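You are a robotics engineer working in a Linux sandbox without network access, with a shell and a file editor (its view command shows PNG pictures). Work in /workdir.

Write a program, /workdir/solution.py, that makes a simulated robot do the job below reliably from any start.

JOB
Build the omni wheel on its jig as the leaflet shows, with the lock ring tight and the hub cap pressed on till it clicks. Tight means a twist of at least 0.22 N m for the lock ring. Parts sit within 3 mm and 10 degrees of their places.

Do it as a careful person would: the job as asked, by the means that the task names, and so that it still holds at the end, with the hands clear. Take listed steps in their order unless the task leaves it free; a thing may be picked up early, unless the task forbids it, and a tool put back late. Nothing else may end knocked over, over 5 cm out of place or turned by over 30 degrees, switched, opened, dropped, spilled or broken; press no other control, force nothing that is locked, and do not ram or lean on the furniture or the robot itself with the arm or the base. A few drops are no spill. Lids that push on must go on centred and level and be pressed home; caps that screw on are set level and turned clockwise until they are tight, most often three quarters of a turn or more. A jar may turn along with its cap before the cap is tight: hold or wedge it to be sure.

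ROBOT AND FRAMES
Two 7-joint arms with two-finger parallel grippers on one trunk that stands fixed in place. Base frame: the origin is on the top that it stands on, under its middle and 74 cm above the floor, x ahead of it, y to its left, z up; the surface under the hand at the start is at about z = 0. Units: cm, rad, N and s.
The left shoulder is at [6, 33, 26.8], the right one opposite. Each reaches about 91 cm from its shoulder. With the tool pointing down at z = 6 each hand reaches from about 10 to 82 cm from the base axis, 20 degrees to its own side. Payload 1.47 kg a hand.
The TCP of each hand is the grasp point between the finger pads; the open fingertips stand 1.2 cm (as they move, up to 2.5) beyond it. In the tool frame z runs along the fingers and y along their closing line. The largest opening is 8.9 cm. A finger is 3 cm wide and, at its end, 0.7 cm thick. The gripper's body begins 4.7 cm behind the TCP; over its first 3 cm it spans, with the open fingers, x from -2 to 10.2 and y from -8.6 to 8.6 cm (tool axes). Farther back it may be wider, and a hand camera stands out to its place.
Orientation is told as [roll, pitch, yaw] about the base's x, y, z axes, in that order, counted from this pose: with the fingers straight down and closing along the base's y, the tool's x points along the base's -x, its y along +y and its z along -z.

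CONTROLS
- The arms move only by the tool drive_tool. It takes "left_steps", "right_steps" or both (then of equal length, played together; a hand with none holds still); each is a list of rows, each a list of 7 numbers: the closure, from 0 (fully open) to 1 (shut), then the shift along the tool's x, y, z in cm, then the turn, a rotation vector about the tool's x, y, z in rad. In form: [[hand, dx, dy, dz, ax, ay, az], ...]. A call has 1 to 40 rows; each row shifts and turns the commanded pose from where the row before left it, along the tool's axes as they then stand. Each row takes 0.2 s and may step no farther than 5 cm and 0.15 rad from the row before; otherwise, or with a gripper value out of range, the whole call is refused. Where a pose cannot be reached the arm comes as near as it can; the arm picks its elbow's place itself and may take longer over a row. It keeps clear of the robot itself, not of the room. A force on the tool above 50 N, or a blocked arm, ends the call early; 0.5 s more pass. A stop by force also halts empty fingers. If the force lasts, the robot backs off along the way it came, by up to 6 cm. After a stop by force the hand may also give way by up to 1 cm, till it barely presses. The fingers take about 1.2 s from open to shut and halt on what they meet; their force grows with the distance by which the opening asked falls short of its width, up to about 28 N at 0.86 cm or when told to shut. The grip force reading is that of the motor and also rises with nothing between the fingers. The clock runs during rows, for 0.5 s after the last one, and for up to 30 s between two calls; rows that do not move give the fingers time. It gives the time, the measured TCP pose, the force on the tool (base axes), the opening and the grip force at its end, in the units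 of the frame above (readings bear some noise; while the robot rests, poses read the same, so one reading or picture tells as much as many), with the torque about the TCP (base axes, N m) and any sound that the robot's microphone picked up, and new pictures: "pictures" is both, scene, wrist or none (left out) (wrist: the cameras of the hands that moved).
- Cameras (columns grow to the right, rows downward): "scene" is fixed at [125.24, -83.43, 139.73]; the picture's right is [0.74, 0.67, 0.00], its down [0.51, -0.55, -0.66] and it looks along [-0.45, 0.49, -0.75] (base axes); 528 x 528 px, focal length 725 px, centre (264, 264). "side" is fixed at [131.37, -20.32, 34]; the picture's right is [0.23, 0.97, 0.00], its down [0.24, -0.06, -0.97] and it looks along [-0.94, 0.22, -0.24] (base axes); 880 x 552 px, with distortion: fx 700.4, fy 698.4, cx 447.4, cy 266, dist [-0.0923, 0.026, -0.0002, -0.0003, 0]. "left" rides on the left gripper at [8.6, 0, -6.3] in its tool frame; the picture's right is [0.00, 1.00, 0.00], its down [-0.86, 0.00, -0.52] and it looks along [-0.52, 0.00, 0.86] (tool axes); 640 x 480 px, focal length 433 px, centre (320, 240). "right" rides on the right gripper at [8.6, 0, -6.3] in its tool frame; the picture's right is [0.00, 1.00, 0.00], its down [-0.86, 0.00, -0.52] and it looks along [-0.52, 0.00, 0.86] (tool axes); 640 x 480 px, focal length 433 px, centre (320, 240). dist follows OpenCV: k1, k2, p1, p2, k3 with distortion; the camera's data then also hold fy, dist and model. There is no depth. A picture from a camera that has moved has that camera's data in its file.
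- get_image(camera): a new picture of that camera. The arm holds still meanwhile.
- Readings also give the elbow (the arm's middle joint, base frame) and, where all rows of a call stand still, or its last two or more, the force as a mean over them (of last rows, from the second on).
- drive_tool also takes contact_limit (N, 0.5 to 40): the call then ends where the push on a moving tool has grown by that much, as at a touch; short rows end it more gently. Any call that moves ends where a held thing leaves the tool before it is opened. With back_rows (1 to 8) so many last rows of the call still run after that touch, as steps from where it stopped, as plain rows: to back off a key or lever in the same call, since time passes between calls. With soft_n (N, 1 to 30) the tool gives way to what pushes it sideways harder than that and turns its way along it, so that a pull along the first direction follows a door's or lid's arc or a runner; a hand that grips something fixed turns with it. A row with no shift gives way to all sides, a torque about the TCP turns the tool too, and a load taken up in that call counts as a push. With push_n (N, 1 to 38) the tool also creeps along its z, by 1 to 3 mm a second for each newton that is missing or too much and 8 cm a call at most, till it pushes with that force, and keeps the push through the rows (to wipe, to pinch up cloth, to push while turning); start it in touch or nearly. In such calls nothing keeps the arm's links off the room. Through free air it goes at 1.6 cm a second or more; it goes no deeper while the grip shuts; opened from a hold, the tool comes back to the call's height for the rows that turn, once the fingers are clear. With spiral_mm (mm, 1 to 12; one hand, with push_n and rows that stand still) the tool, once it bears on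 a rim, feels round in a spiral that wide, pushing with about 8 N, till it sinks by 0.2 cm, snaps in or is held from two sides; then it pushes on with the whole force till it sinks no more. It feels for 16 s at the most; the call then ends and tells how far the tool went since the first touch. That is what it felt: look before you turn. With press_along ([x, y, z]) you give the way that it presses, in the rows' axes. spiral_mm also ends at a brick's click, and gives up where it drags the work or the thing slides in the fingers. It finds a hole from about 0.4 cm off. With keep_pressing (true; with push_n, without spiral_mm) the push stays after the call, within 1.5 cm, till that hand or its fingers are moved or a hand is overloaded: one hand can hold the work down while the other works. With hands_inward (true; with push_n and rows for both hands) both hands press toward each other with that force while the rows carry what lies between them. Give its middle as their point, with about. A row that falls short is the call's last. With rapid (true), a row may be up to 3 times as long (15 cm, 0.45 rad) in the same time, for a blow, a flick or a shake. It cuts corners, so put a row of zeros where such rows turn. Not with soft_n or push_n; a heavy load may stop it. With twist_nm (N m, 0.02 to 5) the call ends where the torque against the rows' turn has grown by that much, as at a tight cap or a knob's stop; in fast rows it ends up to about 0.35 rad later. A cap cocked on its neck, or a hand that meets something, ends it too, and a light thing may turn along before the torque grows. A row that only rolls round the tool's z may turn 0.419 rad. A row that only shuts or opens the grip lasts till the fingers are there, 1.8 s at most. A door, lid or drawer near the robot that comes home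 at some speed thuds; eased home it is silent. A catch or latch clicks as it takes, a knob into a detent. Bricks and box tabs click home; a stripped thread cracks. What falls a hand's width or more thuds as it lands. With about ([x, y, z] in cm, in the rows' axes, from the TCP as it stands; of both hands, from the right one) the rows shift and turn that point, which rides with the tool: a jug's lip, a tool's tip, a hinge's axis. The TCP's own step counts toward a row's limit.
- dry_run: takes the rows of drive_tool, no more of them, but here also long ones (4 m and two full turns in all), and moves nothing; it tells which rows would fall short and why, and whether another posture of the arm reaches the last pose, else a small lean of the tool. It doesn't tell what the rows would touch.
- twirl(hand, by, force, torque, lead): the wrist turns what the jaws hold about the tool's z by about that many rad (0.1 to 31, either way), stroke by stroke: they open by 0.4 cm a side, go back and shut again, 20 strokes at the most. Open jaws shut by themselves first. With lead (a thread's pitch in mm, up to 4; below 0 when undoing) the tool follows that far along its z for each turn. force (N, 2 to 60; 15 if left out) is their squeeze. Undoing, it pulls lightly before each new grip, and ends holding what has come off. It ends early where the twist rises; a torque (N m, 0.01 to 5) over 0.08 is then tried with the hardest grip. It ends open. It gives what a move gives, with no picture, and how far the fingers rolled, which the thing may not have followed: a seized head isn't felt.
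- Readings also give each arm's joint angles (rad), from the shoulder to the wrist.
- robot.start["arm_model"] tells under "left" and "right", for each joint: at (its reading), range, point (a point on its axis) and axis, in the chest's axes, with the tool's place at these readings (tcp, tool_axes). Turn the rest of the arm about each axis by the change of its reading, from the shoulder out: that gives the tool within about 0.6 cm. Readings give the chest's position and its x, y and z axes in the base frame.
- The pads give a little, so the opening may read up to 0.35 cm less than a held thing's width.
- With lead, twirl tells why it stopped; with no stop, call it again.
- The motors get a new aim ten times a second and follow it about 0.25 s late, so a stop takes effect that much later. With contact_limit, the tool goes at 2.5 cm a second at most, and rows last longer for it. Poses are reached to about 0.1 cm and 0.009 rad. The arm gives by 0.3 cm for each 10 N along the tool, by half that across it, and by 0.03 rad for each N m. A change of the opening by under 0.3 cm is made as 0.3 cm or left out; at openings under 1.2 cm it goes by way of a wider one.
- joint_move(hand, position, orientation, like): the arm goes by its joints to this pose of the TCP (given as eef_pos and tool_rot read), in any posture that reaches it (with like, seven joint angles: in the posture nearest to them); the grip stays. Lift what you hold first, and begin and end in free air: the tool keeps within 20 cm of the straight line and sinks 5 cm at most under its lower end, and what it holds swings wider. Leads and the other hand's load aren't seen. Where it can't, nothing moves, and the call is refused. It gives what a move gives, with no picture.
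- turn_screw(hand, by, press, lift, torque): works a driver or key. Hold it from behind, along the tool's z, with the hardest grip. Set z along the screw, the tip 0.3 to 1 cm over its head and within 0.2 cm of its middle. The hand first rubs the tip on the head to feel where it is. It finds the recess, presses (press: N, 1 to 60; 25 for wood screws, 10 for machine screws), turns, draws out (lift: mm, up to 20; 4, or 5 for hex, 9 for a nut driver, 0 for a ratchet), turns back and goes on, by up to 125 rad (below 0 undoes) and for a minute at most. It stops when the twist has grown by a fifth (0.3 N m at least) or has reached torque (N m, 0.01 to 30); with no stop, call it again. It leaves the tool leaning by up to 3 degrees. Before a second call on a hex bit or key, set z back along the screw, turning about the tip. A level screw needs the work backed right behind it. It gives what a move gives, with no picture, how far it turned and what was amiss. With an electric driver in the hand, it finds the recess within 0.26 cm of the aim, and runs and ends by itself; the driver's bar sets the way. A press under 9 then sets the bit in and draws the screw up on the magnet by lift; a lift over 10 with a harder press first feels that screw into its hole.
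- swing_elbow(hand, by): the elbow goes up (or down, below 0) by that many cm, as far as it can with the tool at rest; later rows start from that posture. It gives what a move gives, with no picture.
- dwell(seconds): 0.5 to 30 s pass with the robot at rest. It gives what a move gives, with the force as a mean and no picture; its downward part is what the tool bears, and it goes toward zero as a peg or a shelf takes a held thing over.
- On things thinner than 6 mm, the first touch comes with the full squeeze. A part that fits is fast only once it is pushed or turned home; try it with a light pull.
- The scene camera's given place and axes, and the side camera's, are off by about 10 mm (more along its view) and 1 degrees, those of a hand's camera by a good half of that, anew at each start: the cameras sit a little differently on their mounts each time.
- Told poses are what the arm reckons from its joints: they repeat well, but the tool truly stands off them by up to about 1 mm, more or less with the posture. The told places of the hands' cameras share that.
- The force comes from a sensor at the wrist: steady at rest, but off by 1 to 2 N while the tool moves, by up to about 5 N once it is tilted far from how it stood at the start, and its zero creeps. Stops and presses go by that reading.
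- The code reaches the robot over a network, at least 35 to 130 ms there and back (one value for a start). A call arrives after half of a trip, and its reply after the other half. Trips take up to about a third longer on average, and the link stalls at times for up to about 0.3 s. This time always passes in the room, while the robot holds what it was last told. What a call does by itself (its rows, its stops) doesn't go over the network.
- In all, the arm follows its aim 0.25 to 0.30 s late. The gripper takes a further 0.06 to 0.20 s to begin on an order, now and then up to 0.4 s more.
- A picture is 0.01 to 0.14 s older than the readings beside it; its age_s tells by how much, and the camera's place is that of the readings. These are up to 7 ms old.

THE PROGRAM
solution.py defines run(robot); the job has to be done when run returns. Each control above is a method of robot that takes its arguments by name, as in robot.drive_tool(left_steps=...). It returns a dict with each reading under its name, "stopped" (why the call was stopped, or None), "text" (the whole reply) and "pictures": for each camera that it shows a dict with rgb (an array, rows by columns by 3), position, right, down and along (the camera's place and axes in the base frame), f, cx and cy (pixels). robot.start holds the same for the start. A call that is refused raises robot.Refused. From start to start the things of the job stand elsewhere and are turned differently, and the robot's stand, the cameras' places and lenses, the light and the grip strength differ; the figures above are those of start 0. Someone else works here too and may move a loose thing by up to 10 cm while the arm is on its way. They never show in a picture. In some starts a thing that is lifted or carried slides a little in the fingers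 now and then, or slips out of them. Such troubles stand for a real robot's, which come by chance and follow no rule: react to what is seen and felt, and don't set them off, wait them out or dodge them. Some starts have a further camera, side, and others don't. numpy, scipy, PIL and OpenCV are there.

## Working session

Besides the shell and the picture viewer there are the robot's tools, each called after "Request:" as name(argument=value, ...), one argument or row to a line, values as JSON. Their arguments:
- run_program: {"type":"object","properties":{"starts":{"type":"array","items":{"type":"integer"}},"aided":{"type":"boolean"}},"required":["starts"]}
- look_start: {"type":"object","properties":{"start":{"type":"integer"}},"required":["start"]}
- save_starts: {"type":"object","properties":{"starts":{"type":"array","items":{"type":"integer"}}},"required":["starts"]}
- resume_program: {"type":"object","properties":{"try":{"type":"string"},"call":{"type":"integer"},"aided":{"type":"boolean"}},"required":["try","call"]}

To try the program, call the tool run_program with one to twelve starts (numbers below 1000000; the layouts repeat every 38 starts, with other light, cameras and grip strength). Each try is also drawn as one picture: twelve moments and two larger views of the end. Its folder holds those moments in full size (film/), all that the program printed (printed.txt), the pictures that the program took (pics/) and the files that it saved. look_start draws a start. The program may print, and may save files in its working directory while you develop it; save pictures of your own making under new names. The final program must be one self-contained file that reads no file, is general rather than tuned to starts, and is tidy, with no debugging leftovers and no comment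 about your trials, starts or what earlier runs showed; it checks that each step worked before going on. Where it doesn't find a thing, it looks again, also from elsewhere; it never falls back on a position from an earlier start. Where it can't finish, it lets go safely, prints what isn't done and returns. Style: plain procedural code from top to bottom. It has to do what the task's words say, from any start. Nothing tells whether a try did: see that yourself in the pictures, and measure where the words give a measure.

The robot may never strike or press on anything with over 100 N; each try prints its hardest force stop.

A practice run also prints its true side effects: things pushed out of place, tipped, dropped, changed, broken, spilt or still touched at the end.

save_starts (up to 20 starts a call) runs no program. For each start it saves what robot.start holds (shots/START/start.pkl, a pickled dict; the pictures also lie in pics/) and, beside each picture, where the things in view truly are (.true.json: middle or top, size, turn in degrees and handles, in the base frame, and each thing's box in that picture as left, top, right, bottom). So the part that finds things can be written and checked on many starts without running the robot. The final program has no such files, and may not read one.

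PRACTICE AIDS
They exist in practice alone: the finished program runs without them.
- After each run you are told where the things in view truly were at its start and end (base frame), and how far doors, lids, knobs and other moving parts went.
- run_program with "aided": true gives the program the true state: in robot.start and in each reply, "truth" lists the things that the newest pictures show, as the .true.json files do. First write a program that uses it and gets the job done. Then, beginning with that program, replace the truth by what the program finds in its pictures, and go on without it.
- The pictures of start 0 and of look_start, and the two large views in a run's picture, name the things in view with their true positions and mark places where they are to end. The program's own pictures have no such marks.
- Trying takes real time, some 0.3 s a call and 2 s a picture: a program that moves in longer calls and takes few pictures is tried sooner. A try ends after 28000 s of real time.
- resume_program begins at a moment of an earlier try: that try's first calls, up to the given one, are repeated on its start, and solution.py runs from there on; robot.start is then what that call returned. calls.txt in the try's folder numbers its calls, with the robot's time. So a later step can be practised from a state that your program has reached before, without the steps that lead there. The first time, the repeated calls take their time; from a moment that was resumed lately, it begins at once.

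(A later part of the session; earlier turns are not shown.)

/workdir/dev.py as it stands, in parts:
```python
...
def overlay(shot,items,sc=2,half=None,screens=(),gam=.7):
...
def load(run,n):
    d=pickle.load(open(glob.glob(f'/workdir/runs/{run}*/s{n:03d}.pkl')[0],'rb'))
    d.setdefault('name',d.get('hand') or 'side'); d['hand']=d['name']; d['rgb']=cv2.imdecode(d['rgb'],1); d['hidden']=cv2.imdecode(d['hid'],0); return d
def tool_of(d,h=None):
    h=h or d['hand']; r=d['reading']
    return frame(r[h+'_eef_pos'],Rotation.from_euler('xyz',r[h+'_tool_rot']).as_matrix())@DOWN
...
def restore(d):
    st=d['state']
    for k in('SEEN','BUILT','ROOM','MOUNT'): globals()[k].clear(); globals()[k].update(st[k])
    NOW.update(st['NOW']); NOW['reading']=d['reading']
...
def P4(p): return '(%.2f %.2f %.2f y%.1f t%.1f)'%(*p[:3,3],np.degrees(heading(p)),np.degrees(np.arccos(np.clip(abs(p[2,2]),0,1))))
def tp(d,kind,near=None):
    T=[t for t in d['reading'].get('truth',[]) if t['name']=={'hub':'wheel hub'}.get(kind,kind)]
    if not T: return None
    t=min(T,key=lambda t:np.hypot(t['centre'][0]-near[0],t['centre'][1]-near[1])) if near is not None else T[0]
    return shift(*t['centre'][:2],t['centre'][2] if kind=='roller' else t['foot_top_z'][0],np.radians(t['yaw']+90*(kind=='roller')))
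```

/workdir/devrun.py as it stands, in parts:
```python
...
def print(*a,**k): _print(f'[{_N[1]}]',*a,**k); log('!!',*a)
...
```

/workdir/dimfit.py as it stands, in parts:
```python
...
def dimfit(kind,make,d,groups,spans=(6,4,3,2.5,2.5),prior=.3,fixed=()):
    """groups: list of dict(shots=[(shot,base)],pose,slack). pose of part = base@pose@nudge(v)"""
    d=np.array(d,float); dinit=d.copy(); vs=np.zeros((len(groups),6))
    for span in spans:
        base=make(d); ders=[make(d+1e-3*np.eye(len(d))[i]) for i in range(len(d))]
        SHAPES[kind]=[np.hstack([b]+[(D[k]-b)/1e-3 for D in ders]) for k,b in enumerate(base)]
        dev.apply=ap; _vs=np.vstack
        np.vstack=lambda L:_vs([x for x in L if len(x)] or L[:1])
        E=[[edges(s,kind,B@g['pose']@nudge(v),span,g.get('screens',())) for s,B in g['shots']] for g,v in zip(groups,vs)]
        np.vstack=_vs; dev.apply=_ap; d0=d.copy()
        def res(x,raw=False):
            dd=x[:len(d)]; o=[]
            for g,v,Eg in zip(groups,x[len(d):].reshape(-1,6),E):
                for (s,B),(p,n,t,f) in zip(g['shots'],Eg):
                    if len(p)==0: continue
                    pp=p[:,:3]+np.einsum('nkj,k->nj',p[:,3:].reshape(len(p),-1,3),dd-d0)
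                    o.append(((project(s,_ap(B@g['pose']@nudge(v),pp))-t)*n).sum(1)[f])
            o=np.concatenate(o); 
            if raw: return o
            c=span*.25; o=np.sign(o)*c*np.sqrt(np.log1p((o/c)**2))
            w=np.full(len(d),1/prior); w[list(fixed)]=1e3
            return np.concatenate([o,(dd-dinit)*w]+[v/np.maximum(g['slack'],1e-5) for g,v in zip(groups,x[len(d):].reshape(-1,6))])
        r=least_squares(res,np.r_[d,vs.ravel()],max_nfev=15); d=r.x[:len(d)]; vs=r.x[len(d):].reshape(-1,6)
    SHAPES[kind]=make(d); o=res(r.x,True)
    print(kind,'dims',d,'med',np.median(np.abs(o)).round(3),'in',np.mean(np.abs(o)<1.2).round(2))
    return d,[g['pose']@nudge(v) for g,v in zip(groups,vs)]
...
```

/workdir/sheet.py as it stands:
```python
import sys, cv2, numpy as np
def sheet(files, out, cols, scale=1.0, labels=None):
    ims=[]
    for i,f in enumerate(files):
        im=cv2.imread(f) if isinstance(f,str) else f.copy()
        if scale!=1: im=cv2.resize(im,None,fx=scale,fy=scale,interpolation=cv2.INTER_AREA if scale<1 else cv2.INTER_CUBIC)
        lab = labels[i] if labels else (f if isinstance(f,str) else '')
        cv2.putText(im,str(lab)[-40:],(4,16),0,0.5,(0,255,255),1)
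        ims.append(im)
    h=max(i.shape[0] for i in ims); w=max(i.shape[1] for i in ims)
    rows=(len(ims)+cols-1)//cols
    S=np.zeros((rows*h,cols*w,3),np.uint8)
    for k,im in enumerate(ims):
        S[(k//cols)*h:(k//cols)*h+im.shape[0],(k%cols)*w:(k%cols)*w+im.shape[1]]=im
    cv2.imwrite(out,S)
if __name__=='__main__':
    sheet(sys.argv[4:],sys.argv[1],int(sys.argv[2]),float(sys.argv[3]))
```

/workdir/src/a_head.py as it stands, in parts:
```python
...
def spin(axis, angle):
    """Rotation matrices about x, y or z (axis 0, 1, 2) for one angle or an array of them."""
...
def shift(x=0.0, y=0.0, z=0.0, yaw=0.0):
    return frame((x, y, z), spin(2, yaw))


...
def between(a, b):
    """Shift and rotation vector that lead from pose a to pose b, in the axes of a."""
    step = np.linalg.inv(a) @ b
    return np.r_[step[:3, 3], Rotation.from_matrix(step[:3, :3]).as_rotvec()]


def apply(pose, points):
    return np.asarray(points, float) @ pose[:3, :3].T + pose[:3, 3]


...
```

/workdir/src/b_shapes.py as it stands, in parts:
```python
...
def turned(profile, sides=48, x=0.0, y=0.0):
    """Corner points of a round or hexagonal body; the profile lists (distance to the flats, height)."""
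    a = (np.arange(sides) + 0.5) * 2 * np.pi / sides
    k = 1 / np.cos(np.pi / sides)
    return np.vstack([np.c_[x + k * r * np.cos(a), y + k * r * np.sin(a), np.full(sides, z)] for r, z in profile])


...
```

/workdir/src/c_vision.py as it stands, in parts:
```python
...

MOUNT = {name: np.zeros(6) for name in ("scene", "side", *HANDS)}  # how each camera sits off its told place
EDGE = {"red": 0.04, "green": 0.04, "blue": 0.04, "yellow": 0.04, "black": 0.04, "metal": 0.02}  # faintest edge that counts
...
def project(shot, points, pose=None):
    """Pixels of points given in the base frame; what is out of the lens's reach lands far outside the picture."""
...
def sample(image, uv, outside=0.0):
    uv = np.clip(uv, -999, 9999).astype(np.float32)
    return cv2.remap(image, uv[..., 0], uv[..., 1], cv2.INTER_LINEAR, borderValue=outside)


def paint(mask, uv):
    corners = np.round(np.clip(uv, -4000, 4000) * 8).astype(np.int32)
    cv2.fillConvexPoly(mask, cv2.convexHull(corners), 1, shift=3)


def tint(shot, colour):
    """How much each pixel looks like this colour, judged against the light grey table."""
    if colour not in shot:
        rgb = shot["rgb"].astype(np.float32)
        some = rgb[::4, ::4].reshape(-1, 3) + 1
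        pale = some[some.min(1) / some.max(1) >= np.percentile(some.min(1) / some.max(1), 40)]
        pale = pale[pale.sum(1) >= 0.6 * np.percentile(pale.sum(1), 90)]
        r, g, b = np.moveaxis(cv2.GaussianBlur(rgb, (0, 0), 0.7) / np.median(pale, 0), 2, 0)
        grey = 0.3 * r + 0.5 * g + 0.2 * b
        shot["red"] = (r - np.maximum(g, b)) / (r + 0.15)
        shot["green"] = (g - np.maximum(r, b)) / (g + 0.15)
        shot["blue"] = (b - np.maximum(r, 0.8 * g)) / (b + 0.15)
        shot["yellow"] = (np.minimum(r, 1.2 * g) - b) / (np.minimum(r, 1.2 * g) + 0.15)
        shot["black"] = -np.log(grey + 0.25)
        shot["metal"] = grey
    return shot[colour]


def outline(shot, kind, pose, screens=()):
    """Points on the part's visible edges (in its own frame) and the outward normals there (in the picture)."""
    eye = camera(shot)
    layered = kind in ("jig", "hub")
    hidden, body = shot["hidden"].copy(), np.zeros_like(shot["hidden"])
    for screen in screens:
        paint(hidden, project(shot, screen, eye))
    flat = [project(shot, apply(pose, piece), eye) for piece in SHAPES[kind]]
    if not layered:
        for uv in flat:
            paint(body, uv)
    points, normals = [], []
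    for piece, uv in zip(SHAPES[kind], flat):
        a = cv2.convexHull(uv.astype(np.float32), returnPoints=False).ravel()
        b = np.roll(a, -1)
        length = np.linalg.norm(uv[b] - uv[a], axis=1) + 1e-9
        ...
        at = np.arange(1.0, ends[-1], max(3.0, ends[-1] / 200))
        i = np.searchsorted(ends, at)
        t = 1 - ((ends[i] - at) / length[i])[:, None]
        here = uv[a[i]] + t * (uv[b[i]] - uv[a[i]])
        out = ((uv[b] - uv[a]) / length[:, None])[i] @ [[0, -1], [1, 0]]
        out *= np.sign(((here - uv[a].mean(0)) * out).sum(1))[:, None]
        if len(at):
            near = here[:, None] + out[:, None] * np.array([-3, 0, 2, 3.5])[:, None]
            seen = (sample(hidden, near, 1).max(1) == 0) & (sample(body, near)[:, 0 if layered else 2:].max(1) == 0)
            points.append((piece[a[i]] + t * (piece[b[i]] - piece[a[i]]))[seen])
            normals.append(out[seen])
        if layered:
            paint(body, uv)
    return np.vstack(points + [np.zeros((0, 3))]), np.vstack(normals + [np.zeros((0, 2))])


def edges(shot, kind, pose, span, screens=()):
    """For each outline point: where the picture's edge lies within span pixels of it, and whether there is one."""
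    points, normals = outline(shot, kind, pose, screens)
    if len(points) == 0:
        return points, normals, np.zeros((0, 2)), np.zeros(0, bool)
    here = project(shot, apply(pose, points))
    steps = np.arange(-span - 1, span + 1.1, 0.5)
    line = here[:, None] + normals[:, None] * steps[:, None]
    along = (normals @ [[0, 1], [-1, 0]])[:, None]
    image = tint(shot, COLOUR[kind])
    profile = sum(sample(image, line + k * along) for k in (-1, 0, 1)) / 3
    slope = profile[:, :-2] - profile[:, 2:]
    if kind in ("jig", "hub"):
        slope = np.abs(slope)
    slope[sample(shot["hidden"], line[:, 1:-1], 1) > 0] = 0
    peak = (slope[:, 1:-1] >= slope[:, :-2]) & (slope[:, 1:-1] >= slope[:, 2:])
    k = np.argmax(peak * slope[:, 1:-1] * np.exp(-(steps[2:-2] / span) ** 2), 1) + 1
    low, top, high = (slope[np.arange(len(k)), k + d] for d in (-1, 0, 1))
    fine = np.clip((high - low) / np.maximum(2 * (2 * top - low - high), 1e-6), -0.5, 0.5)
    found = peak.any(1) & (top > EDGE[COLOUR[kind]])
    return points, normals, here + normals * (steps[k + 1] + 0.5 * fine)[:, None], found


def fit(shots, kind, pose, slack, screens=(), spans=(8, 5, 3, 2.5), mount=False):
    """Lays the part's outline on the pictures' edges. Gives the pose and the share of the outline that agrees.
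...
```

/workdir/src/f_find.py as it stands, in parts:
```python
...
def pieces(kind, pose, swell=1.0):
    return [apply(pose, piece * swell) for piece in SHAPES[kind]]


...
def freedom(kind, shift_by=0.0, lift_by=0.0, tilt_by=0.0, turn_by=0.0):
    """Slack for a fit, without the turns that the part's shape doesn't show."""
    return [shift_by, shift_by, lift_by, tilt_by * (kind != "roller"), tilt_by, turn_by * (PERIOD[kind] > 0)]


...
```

View /tmp/a.png

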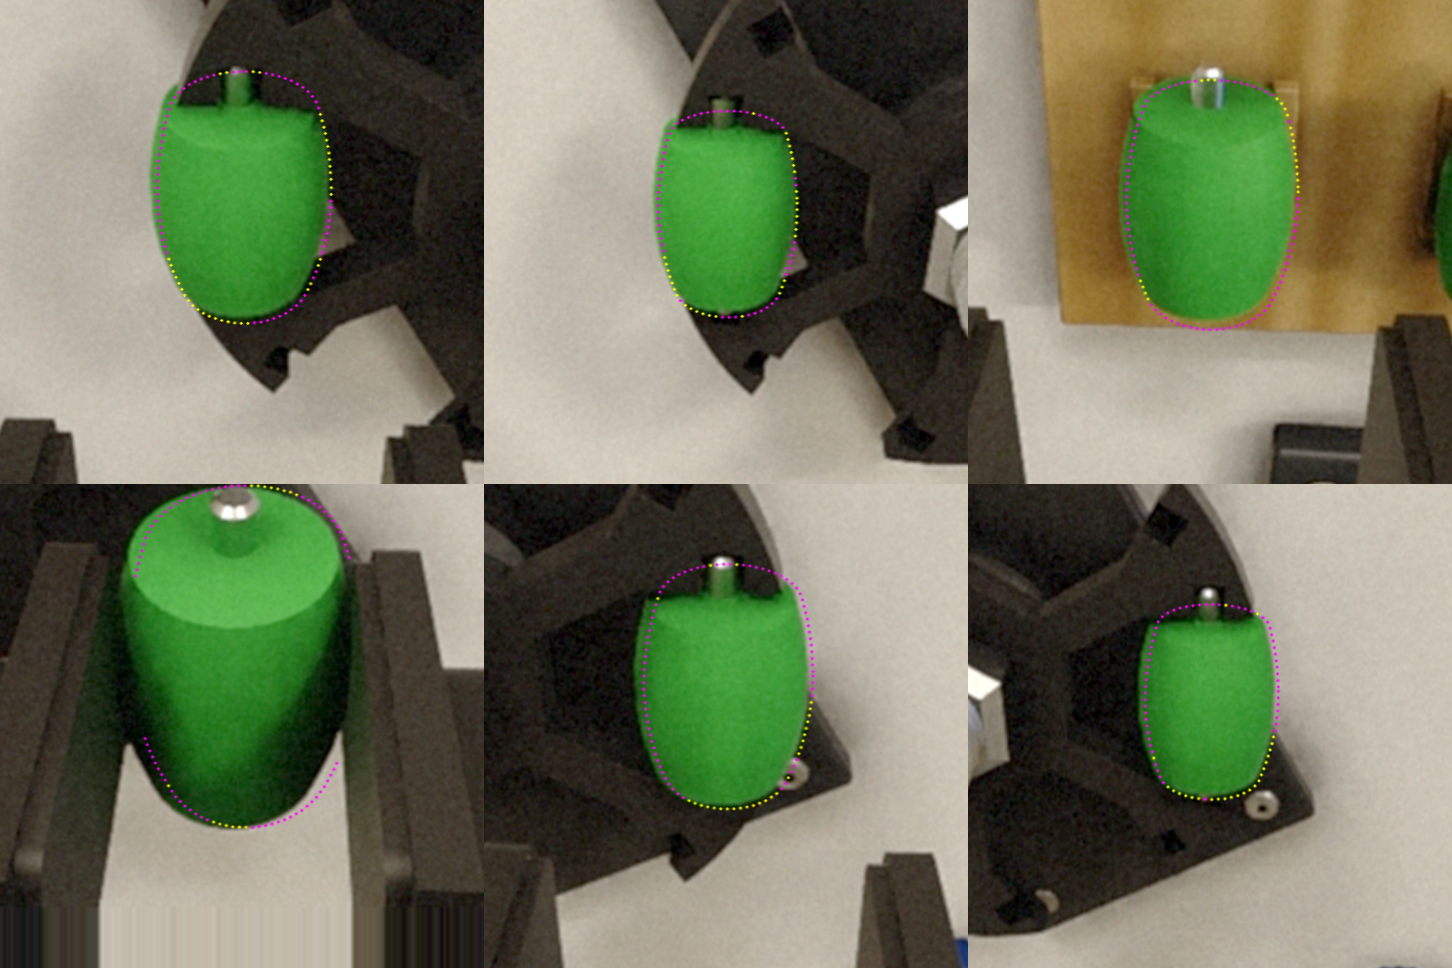

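```bash
cd /workdir && python - <<'E'
s=open('/workdir/src/c_vision.py').read()
s=s.replace('''def paint(mask, uv):
    corners = np.round(np.clip(uv, -4000, 4000) * 8).astype(np.int32)
    cv2.fillConvexPoly(mask, cv2.convexHull(corners), 1, shift=3)''','''def paint(mask, uv, value=1.0):
    corners = np.round(np.clip(uv, -4000, 4000) * 8).astype(np.int32)
    cv2.fillConvexPoly(mask, cv2.convexHull(corners), value, shift=3)''')
s=s.replace('''    """Points on the part's visible edges (in its own frame) and the outward normals there (in the picture)."""''','''    """Points on the part's visible edges (in its own frame) and the outward normals there (in the picture).

    Screens are convex things that hide what lies lower than their top.
    """''')
s=s.replace('''    hidden, body = shot["hidden"].copy(), np.zeros_like(shot["hidden"])
    for screen in screens:
        paint(hidden, project(shot, screen, eye))
''','''    tops, body = np.full(shot["hidden"].shape, -9, np.float32), np.zeros_like(shot["hidden"])
    for screen in sorted(screens, key=lambda screen: screen[:, 2].max()):
        paint(tops, project(shot, screen, eye), float(screen[:, 2].max()))
    tops[shot["hidden"] > 0] = 999
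''')
s=s.replace('''            seen = (sample(hidden, near, 1).max(1) == 0) & (sample(body, near)[:, 0 if layered else 2:].max(1) == 0)
            points.append((piece[a[i]] + t * (piece[b[i]] - piece[a[i]]))[seen])
''','''            spots = piece[a[i]] + t * (piece[b[i]] - piece[a[i]])
            seen = sample(tops, near, 999).max(1) < apply(pose, spots)[:, 2] + 0.1
            seen &= sample(body, near)[:, 0 if layered else 2:].max(1) == 0
            points.append(spots[seen])
''')
s=s.replace('''    low, top, high = (slope[np.arange(len(k)), k + d] for d in (-1, 0, 1))
    fine = np.clip((high - low) / np.maximum(2 * (2 * top - low - high), 1e-6), -0.5, 0.5)
    found = peak.any(1) & (top > EDGE[COLOUR[kind]])
''','''    found = peak.any(1) & (slope[np.arange(len(k)), k] > EDGE[COLOUR[kind]])
    if SHARP and COLOUR[kind] not in ("black", "metal"):
        profile = sum(sample(shot["smooth"], line + k * along) for k in (-1, 0, 1))
        slope = np.linalg.norm(profile[:, :-2] - profile[:, 2:], axis=2)
        k = np.argmax(slope[:, 1:-1] * np.exp(-((np.arange(1, slope.shape[1] - 1) - k[:, None]) / SHARP) ** 2), 1) + 1
    low, top, high = (slope[np.arange(len(k)), k + d] for d in (-1, 0, 1))
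    fine = np.clip((high - low) / np.maximum(2 * (2 * top - low - high), 1e-6), -0.5, 0.5)
''')
s=s.replace('''        r, g, b = np.moveaxis(cv2.GaussianBlur(rgb, (0, 0), 0.7) / np.median(pale, 0), 2, 0)
''','''        shot["smooth"] = cv2.GaussianBlur(rgb, (0, 0), 0.7) / np.median(pale, 0)
        r, g, b = np.moveaxis(shot["smooth"], 2, 0)
''').replace("MOUNT = {","SHARP = 5\nMOUNT = {",1)
open('/workdir/src/c_vision.py','w').write(s)
E
cat > t15.py <<'E'
from dev import *
import dev,re,collections
R=collections.defaultdict(list)
for run in ('017_start0','017_start1'):
  for l in open(f'runs/{run}/printed.txt'):
    m=re.search(r'fit (\w+) roller \[([\d, ]+)\] \(([-\d.]+) ([-\d.]+)',l)
    if not m: continue
    S=[load(run,int(n)) for n in m[2].split(',')]; restore(S[-1]); T=tp(S[-1],'roller',(float(m[3]),float(m[4])))
    if T is None or (m[1]=='inspect' and abs(T[2,3]-4.3)>.05) or (m[1] in('take','locate') and T[2,3]>3): continue
    scr=[p for n,b in BUILT.items() for p in pieces(*b)]
    for sh in (0,3,5,8):
        dev.SHARP=sh
        fr=freedom('roller',.5,.5,.1*(m[1] in('inspect','seen_in_hand')),.1)
        p,s=fit(S,'roller',T,fr,scr,(10,6,4,3,2.5))
        R[m[1]+str(len(S)),sh].append(np.r_[between(T,p)*[1,1,1,57,57,57],s])
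for k in sorted(R):
    a=np.array(R[k]); print(k,len(a),'mean',a.mean(0).round(2),'sd',a.std(0).round(2))
E
python t15.py
```

```text
('inspect2', 0) 5 mean [ 0.19  0.01  0.37  0.   -2.46 -0.14  0.86] sd [0.24 0.08 0.04 0.   4.58 0.52 0.03]
('inspect2', 3) 5 mean [ 0.14  0.01  0.25 -0.   -1.77  0.05  0.93] sd [0.22 0.07 0.04 0.   3.67 0.62 0.04]
('inspect2', 5) 5 mean [ 0.13  0.02  0.23 -0.   -1.93  0.02  0.95] sd [0.22 0.07 0.05 0.   3.72 0.63 0.02]
('inspect2', 8) 5 mean [ 0.13  0.02  0.22  0.   -1.91  0.06  0.95] sd [0.22 0.07 0.04 0.   3.61 0.63 0.03]
('locate1', 0) 19 mean [ 0.03  0.01 -0.04  0.    0.    0.33  0.83] sd [0.18 0.08 0.23 0.   0.   0.79 0.11]
('locate1', 3) 19 mean [ 0.02  0.01 -0.09  0.    0.    0.36  0.87] sd [0.09 0.06 0.08 0.   0.   0.55 0.08]
('locate1', 5) 19 mean [ 0.01  0.01 -0.11  0.    0.    0.35  0.87] sd [0.08 0.06 0.06 0.   0.   0.51 0.08]
('locate1', 8) 19 mean [ 0.01  0.01 -0.11  0.    0.    0.34  0.86] sd [0.08 0.07 0.06 0.   0.   0.5  0.08]
('seen_in_hand1', 0) 99 mean [ 0.02  0.04  0.03 -0.   -0.05  1.74  0.69] sd [0.13 0.16 0.22 0.   2.58 5.37 0.21]
('seen_in_hand1', 3) 99 mean [0.03 0.05 0.05 0.   0.33 1.8  0.74] sd [0.13 0.2  0.2  0.   2.49 5.5  0.22]
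('seen_in_hand1', 5) 99 mean [ 0.03  0.06  0.08 -0.    0.06  1.74  0.74] sd [0.13 0.22 0.2  0.   2.58 5.49 0.22]
('seen_in_hand1', 8) 99 mean [ 0.03  0.06  0.1  -0.   -0.12  1.83  0.73] sd [0.14 0.23 0.2  0.   2.85 5.69 0.21]
('take1', 0) 38 mean [ 0.01  0.01 -0.06  0.    0.    1.08  0.86] sd [0.11 0.08 0.09 0.   0.   3.15 0.07]
('take1', 3) 38 mean [ 0.02  0.01 -0.05  0.    0.    1.03  0.89] sd [0.07 0.07 0.04 0.   0.   3.11 0.06]
('take1', 5) 38 mean [ 0.02  0.01 -0.05  0.    0.    1.    0.89] sd [0.07 0.07 0.04 0.   0.   3.05 0.06]
('take1', 8) 38 mean [ 0.02  0.01 -0.05  0.    0.    1.02  0.89] sd [0.06 0.07 0.04 0.   0.   3.05 0.05]
('take2', 0) 19 mean [ 0.02  0.01 -0.08  0.    0.    0.34  0.79] sd [0.08 0.07 0.06 0.   0.   0.86 0.08]
('take2', 3) 19 mean [ 0.01  0.01 -0.08  0.    0.    0.34  0.84] sd [0.06 0.07 0.03 0.   0.   0.52 0.08]
('take2', 5) 19 mean [ 0.01  0.01 -0.09  0.    0.    0.36  0.85] sd [0.05 0.07 0.04 0.   0.   0.45 0.08]
('take2', 8) 19 mean [ 0.01  0.01 -0.09  0.    0.    0.36  0.86] sd [0.05 0.07 0.04 0.   0.   0.45 0.07]
```

```bash
cd /workdir && cat > t16.py <<'E'
from dimfit import *
import re
run='017_start0'; G=[]
for l in open(f'runs/{run}/printed.txt'):
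    m=re.search(r'fit (\w+) roller \[([\d, ]+)\] \(([-\d.]+) ([-\d.]+)',l)
    if not m or ',' not in m[2]: continue
    S=[load(run,int(n)) for n in m[2].split(',')]; restore(S[-1]); T=tp(S[-1],'roller',(float(m[3]),float(m[4])))
    if m[1]=='take' and T[2,3]>3: continue
    if m[1]=='take':
        S.append(load(run,S[-1]['n']+1)); T[2,3]=2.35 if T[2,3]>2 else 1.35
        G.append(dict(shots=[(S[2],np.eye(4))],pose=T,slack=[.3,.3,.003,0,0,.1])); S=S[:2]
    G.append(dict(shots=[(s,np.eye(4)) for s in S],pose=T,slack=[.3,.3,.003,0,0,.1],screens=[p for n,b in BUILT.items() for p in pieces(*b)]))
print(len(G))
def make(d): return [turned([(d[0]-d[1]*z*z-d[3]*z**4,z*d[2]) for z in np.linspace(-1,1,9)],32)@spin(1,np.pi/2)]
d,P=dimfit('roller',make,[1.33,.26,1.63,0],G[:14])
for g,p in zip(G,P): print([s['n'] for s,_ in g['shots']],between(g['pose'],p))
ims=[overlay(g['shots'][-1][0],[('roller',p)],1.6,130,g.get('screens',())) for g,p in list(zip(G,P))[:6]]
sheet(ims,'/tmp/a.png',3)
E
sed -i 's/E=\[\[edges/E=[[edges/' dimfit.py; python t16.py
```

```text
25
roller dims [ 1.356  0.293  1.579 -0.028] med 0.267 in 0.95
[27] [ 0.053 -0.056 -0.001 -0.    -0.    -0.006]
[25, 26] [ 0.089 -0.057 -0.    -0.    -0.    -0.012]
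[30, 31] [0.103 0.069 0.    0.    0.    0.002]
[37] [ 0.102  0.118  0.    -0.     0.     0.002]
[35, 36] [ 0.098  0.078 -0.     0.    -0.     0.003]
[40, 41] [ 0.03   0.105  0.001 -0.     0.     0.017]
[47] [0.108 0.175 0.001 0.    0.    0.002]
[45, 46] [ 0.125  0.073 -0.    -0.     0.     0.004]
[50, 51] [-0.117 -0.086  0.     0.    -0.     0.006]
[56] [0.098 0.201 0.    0.    0.    0.018]
[54, 55] [ 0.101  0.117  0.    -0.     0.     0.015]
[66] [-0.138 -0.115 -0.002  0.     0.     0.011]
[64, 65] [-0.114 -0.066 -0.001  0.     0.     0.001]
[74] [ 0.041  0.171  0.001 -0.     0.     0.01 ]
```

View /tmp/a.png

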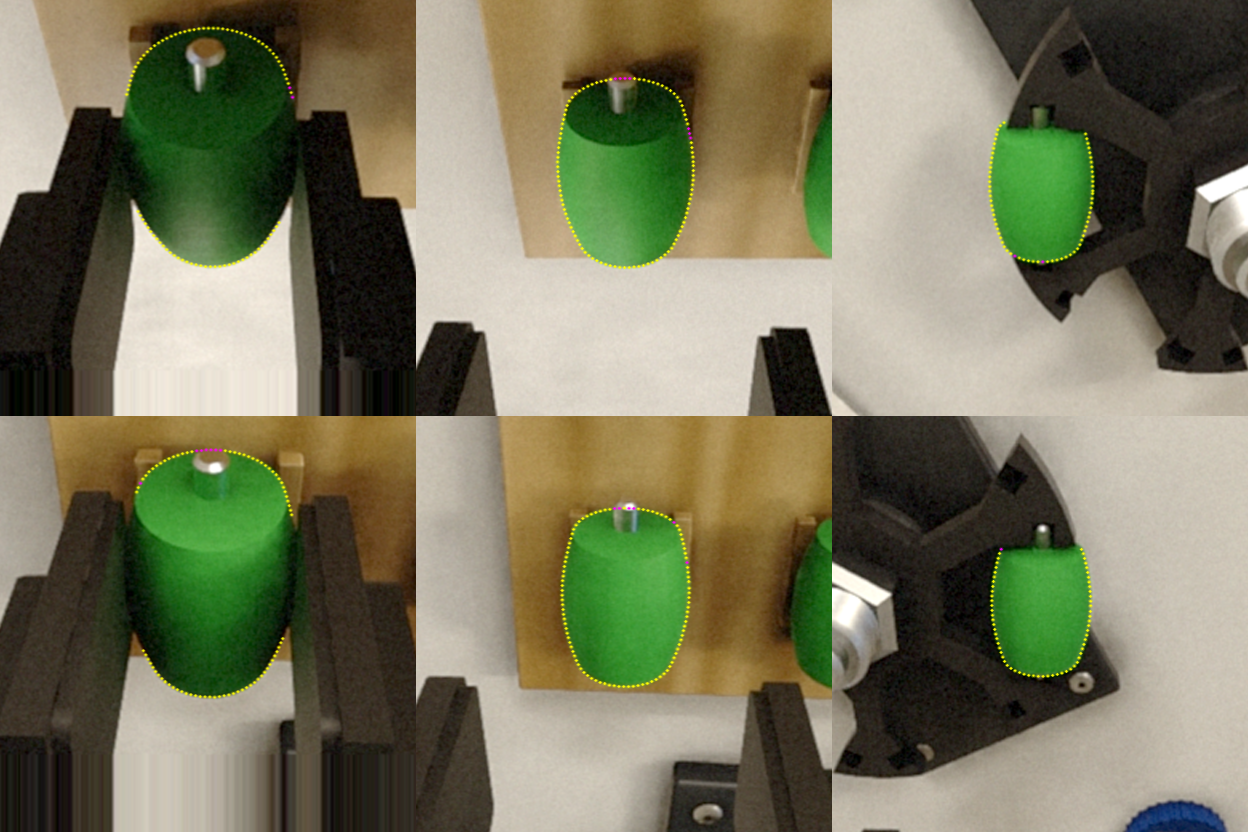

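```bash
cd /workdir && sed -i 's/^BARREL = .*/BARREL = [(1.355 - 0.109 * z * z, z) for z in np.linspace(-1.58, 1.58, 9)]/' src/b_shapes.py && sed -i 's/for sh in (0,3,5,8)/for sh in (5,)/' t15.py && cat >> t15.py <<'E'
a=np.array(R['seen_in_hand1',5]); print(a[np.abs(a[:,5])>4].round(1)[:12])
E
python t15.py; grep -n "remeasure grooved\|inspect" runs/017_start1/printed.txt | cut -c1-140 | head -20
cat > t13.py <<'E'
from dimfit import *
MOUNT['right']=np.array([-0.121,-0.013,-0.527,-0.008,-0.005,0.007]); I=np.eye(4)
S=[load('015',n) for n in range(1,11)]
def make(d): return [turned([(d[0],0),(d[0],d[1]),(1.3,d[2]),(.75,d[3]),(.3,1.5)])]
d,P=dimfit('hub cap',make,[1.38,1.0,1.2,1.4],[dict(shots=[(s,I) for s in S[2:5]],pose=shift(71.44,-20.37,0),slack=[.5,.5,.01,0,0,0])],prior=.2,spans=(8,6,4,3,2.5,2.5))
L=np.linalg.inv(tool_of(S[5]))@P[0]
for s in S[5:]:
    p,sh=fit([s],'hub cap',tool_of(s)@L,freedom('hub cap',.5,.5,0.2,0),spans=(24,16,10,6,3,2.5)); print(between(tool_of(s)@L,p),sh)
import glob
for f in sorted(glob.glob('runs/011*/s*.pkl')):
    s=load('011',int(f[-7:-4])); print(s['n'],P4(tool_of(s)),[(k,P4(tp(s,k))) for k in('cover plate','lock ring') if tp(s,k) is not None])
E
python t13.py
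```

```text
('inspect2', 5) 5 mean [0.06 0.02 0.07 0.   0.49 0.18 0.96] sd [0.13 0.07 0.05 0.   1.11 0.61 0.03]
('locate1', 5) 19 mean [ 0.02  0.01 -0.03  0.    0.    0.31  0.94] sd [0.08 0.06 0.04 0.   0.   0.5  0.01]
('seen_in_hand1', 5) 99 mean [ 0.04  0.06  0.07 -0.    0.07  1.78  0.74] sd [0.14 0.22 0.2  0.   2.11 5.12 0.21]
('take1', 5) 38 mean [0.04 0.01 0.   0.   0.   1.05 0.93] sd [0.08 0.08 0.04 0.   0.   3.05 0.04]
('take2', 5) 19 mean [ 0.03  0.01 -0.05  0.    0.    0.36  0.93] sd [0.07 0.07 0.04 0.   0.   0.52 0.04]
[[ 0.1  0.2  0.1  0.   0.4  4.6  0.9]
 [ 0.   0.1  0.  -0.  -0.2 -5.8  0.8]
 [ 0.   0.1 -0.  -0.   0.4 -6.4  0.7]
 [ 0.2  0.   0.  -0.   0.1 -4.3  0.6]
 [-0.4  0.  -0.2 -0.  -1.9 18.5  0.6]
 [ 0.1  0.1 -0.   0.   0.9 -4.5  0.6]
 [-0.   0.1 -0.  -0.   0.7  6.2  0.9]
 [ 0.1  0.   0.5 -0.   6.7  5.6  0.3]
 [ 0.1  0.1 -0.   0.  -1.6  5.3  0.9]
 [ 0.   0.  -0.  -0.  -0.8 11.9  0.8]
 [-0.   0.   0.1 -0.  -0.  -8.5  0.8]
 [ 0.2 -0.3  0.1  0.   2.9  8.9  0.5]]
20:[74 t=159 r=160]   fit inspect hub [18, 19] (25.87 4.51 2.55 y15.0 t0.3) 0.85   err 0.07 -0.09 0.05 yaw 0 
58:[190 t=396 r=411]   fit inspect grooved plate [43, 44] (25.81 4.61 3.66 y74.7 t0.3) 0.59   err -0.09 0.01 -0.04 yaw -0 
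69:[209 t=418 r=429]   fit remeasure grooved plate [48] (25.76 4.61 3.70 y74.8 t0.0) 0.57   err -0.14 0.01 0.00 yaw -0 
73:[221 t=429 r=440]   fit inspect roller [50, 51] (24.30 -0.34 4.69 y-14.8 t6.0) 0.72   err -0.30 0.06 0.39 yaw -1 
92:[257 t=474 r=482]   fit remeasure grooved plate [58] (25.82 4.56 3.70 y70.4 t0.0) 0.47   err 0.02 -0.04 0.00 yaw 0 
96:[269 t=485 r=494]   fit inspect roller [60, 61] (28.05 9.24 4.69 y-23.4 t3.8) 0.67   err 0.25 -0.16 0.39 yaw -0 
115:[305 t=527 r=533]   fit remeasure grooved plate [68] (25.78 4.50 3.70 y67.9 t0.0) 0.47   err -0.02 -0.10 0.00 yaw -0 
121:[313 t=534 r=542]   fit remeasure grooved plate [70] (25.82 4.45 3.70 y67.1 t0.0) 0.18   err 0.02 -0.05 0.00 yaw -6 
142:[356 t=586 r=587]   fit remeasure grooved plate [78] (25.75 4.51 3.70 y71.3 t0.0) 0.18   err -0.05 0.01 0.00 yaw -4 
146:[368 t=596 r=597]   fit inspect roller [80, 81] (20.77 3.11 5.56 y103.1 t19.9) 0.64   err -0.03 -0.29 0.46 yaw 29 tilt 69 
171:[417 t=663 r=650]   fit remeasure grooved plate [90] (25.66 4.51 3.70 y71.2 t0.0) 0.24   err -0.14 -0.09 0.00 yaw -2 
187:[456 t=746 r=825]   fit remeasure grooved plate [96] (25.82 4.61 3.70 y70.1 t0.0) 0.14   err 0.02 0.11 0.00 yaw -5 
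191:[468 t=757 r=835]   fit inspect roller [98, 99] (31.08 5.92 3.27 y-88.5 t4.5) 0.41   err 0.08 -0.58 0.57 yaw 17 tilt 7 
209:[503 t=806 r=872]   fit remeasure grooved plate [107] (25.78 4.68 3.70 y69.0 t0.0) 0.13   err -0.02 0.08 0.00 yaw -6 
215:[511 t=814 r=882]   fit remeasure grooved plate [109] (25.81 4.53 3.70 y69.6 t0.0) 0.12   err 0.01 -0.07 0.00 yaw -5 
221:[519 t=820 r=892]   fit remeasure grooved plate [111] (25.82 4.58 3.70 y69.6 t0.0) 0.11   err 0.02 -0.02 0.00 yaw -5 
238:[552 t=864 r=927]   fit remeasure grooved plate [117] (25.89 4.67 3.70 y69.0 t0.0) 0.14   err -0.01 -0.03 0.00 yaw -5 
244:[560 t=871 r=935]   fit remeasure grooved plate [119] (25.76 4.59 3.70 y68.7 t0.0) 0.11   err -0.04 -0.11 0.00 yaw -5 
250:[568 t=878 r=942]   fit remeasure grooved plate [121] (25.80 4.56 3.70 y69.6 t0.0) 0.11   err -0.10 -0.04 0.00 yaw -4 
hub cap dims [1.357 1.124 1.24  1.4  ] med 0.275 in 0.96
[ 0.016  0.003 -0.008  0.026 -0.    -0.   ] 0.9696969696969697
[0.016 0.028 0.016 0.014 0.002 0.   ] 1.0
[ 0.012 -0.066  0.073  0.027 -0.01  -0.   ] 0.9701492537313433
[ 0.026 -0.191  0.214 -0.023 -0.01  -0.   ] 0.9076923076923077
[ 0.02  -0.061  0.092  0.058 -0.025  0.   ] 0.7761194029850746
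1 (18.39 11.37 12.99 y174.7 t0.1) [('cover plate', '(18.30 11.40 0.00 y-5.0 t0.0)'), ('lock ring', '(32.80 3.60 0.00 y109.0 t0.0)')]
2 (18.19 11.41 8.00 y175.3 t0.1) [('cover plate', '(18.30 11.40 0.00 y-5.0 t0.0)'), ('lock ring', '(32.80 3.60 0.00 y109.0 t0.0)')]
3 (18.24 11.43 2.91 y175.3 t0.2) [('cover plate', '(18.30 11.40 0.00 y-5.0 t0.0)'), ('lock ring', '(32.80 3.60 0.00 y109.0 t0.0)')]
4 (18.28 11.36 2.93 y175.4 t0.2) [('cover plate', '(18.40 11.40 0.00 y-5.0 t0.0)'), ('lock ring', '(32.80 3.60 0.00 y109.0 t0.0)')]
5 (18.28 11.50 13.93 y175.4 t0.2) [('cover plate', '(18.40 11.50 11.00 y-5.0 t0.0)'), ('lock ring', '(32.80 3.60 0.00 y109.0 t0.0)')]
6 (49.92 6.51 12.94 y120.1 t0.1) [('cover plate', '(50.00 6.40 10.00 y-60.0 t0.0)'), ('lock ring', '(32.80 3.60 0.00 y109.0 t0.0)')]
7 (49.97 6.42 9.51 y120.1 t0.1) [('cover plate', '(50.00 6.30 6.60 y-60.0 t0.0)'), ('lock ring', '(32.80 3.60 0.00 y109.0 t0.0)')]
8 (49.94 6.52 7.51 y120.1 t0.3) [('cover plate', '(50.00 6.40 4.60 y-60.0 t0.0)'), ('lock ring', '(32.80 3.60 0.00 y109.0 t0.0)')]
9 (49.99 6.44 15.56 y120.1 t0.3) [('cover plate', '(50.00 6.40 4.60 y-60.0 t0.0)'), ('lock ring', '(32.80 3.60 0.00 y109.0 t0.0)')]
10 (32.76 3.55 13.03 y119.8 t0.1) [('cover plate', '(50.00 6.40 4.60 y-60.0 t0.0)'), ('lock ring', '(32.80 3.60 0.00 y109.0 t0.0)')]
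11 (32.87 3.63 7.94 y120.3 t0.2) [('cover plate', '(50.00 6.40 4.60 y-60.0 t0.0)'), ('lock ring', '(32.80 3.60 0.00 y109.0 t0.0)')]
12 (32.76 3.58 2.54 y119.8 t0.4) [('cover plate', '(50.00 6.40 4.60 y-60.0 t0.0)'), ('lock ring', '(32.80 3.60 0.00 y109.0 t0.0)')]
13 (32.74 3.57 2.51 y119.8 t0.4) [('cover plate', '(50.00 6.40 4.60 y-60.0 t0.0)'), ('lock ring', '(32.80 3.60 0.00 y109.0 t0.0)')]
14 (32.70 3.53 13.54 y120.3 t0.1) [('cover plate', '(50.00 6.40 4.60 y-60.0 t0.0)'), ('lock ring', '(33.20 6.00 0.00 y96.0 t0.0)')]
15 (50.01 6.47 12.44 y118.6 t0.6) [('cover plate', '(50.00 6.40 4.60 y-60.0 t0.0)'), ('lock ring', '(33.20 6.00 0.00 y96.0 t0.0)')]
16 (49.97 6.45 10.75 y118.1 t0.6) [('cover plate', '(50.00 6.40 4.60 y-60.0 t0.0)'), ('lock ring', '(33.20 6.00 0.00 y96.0 t0.0)')]
17 (49.97 6.44 10.51 y118.1 t0.5) [('cover plate', '(50.00 6.50 4.60 y-60.0 t0.0)'), ('lock ring', '(33.20 6.00 0.00 y96.0 t0.0)')]
```

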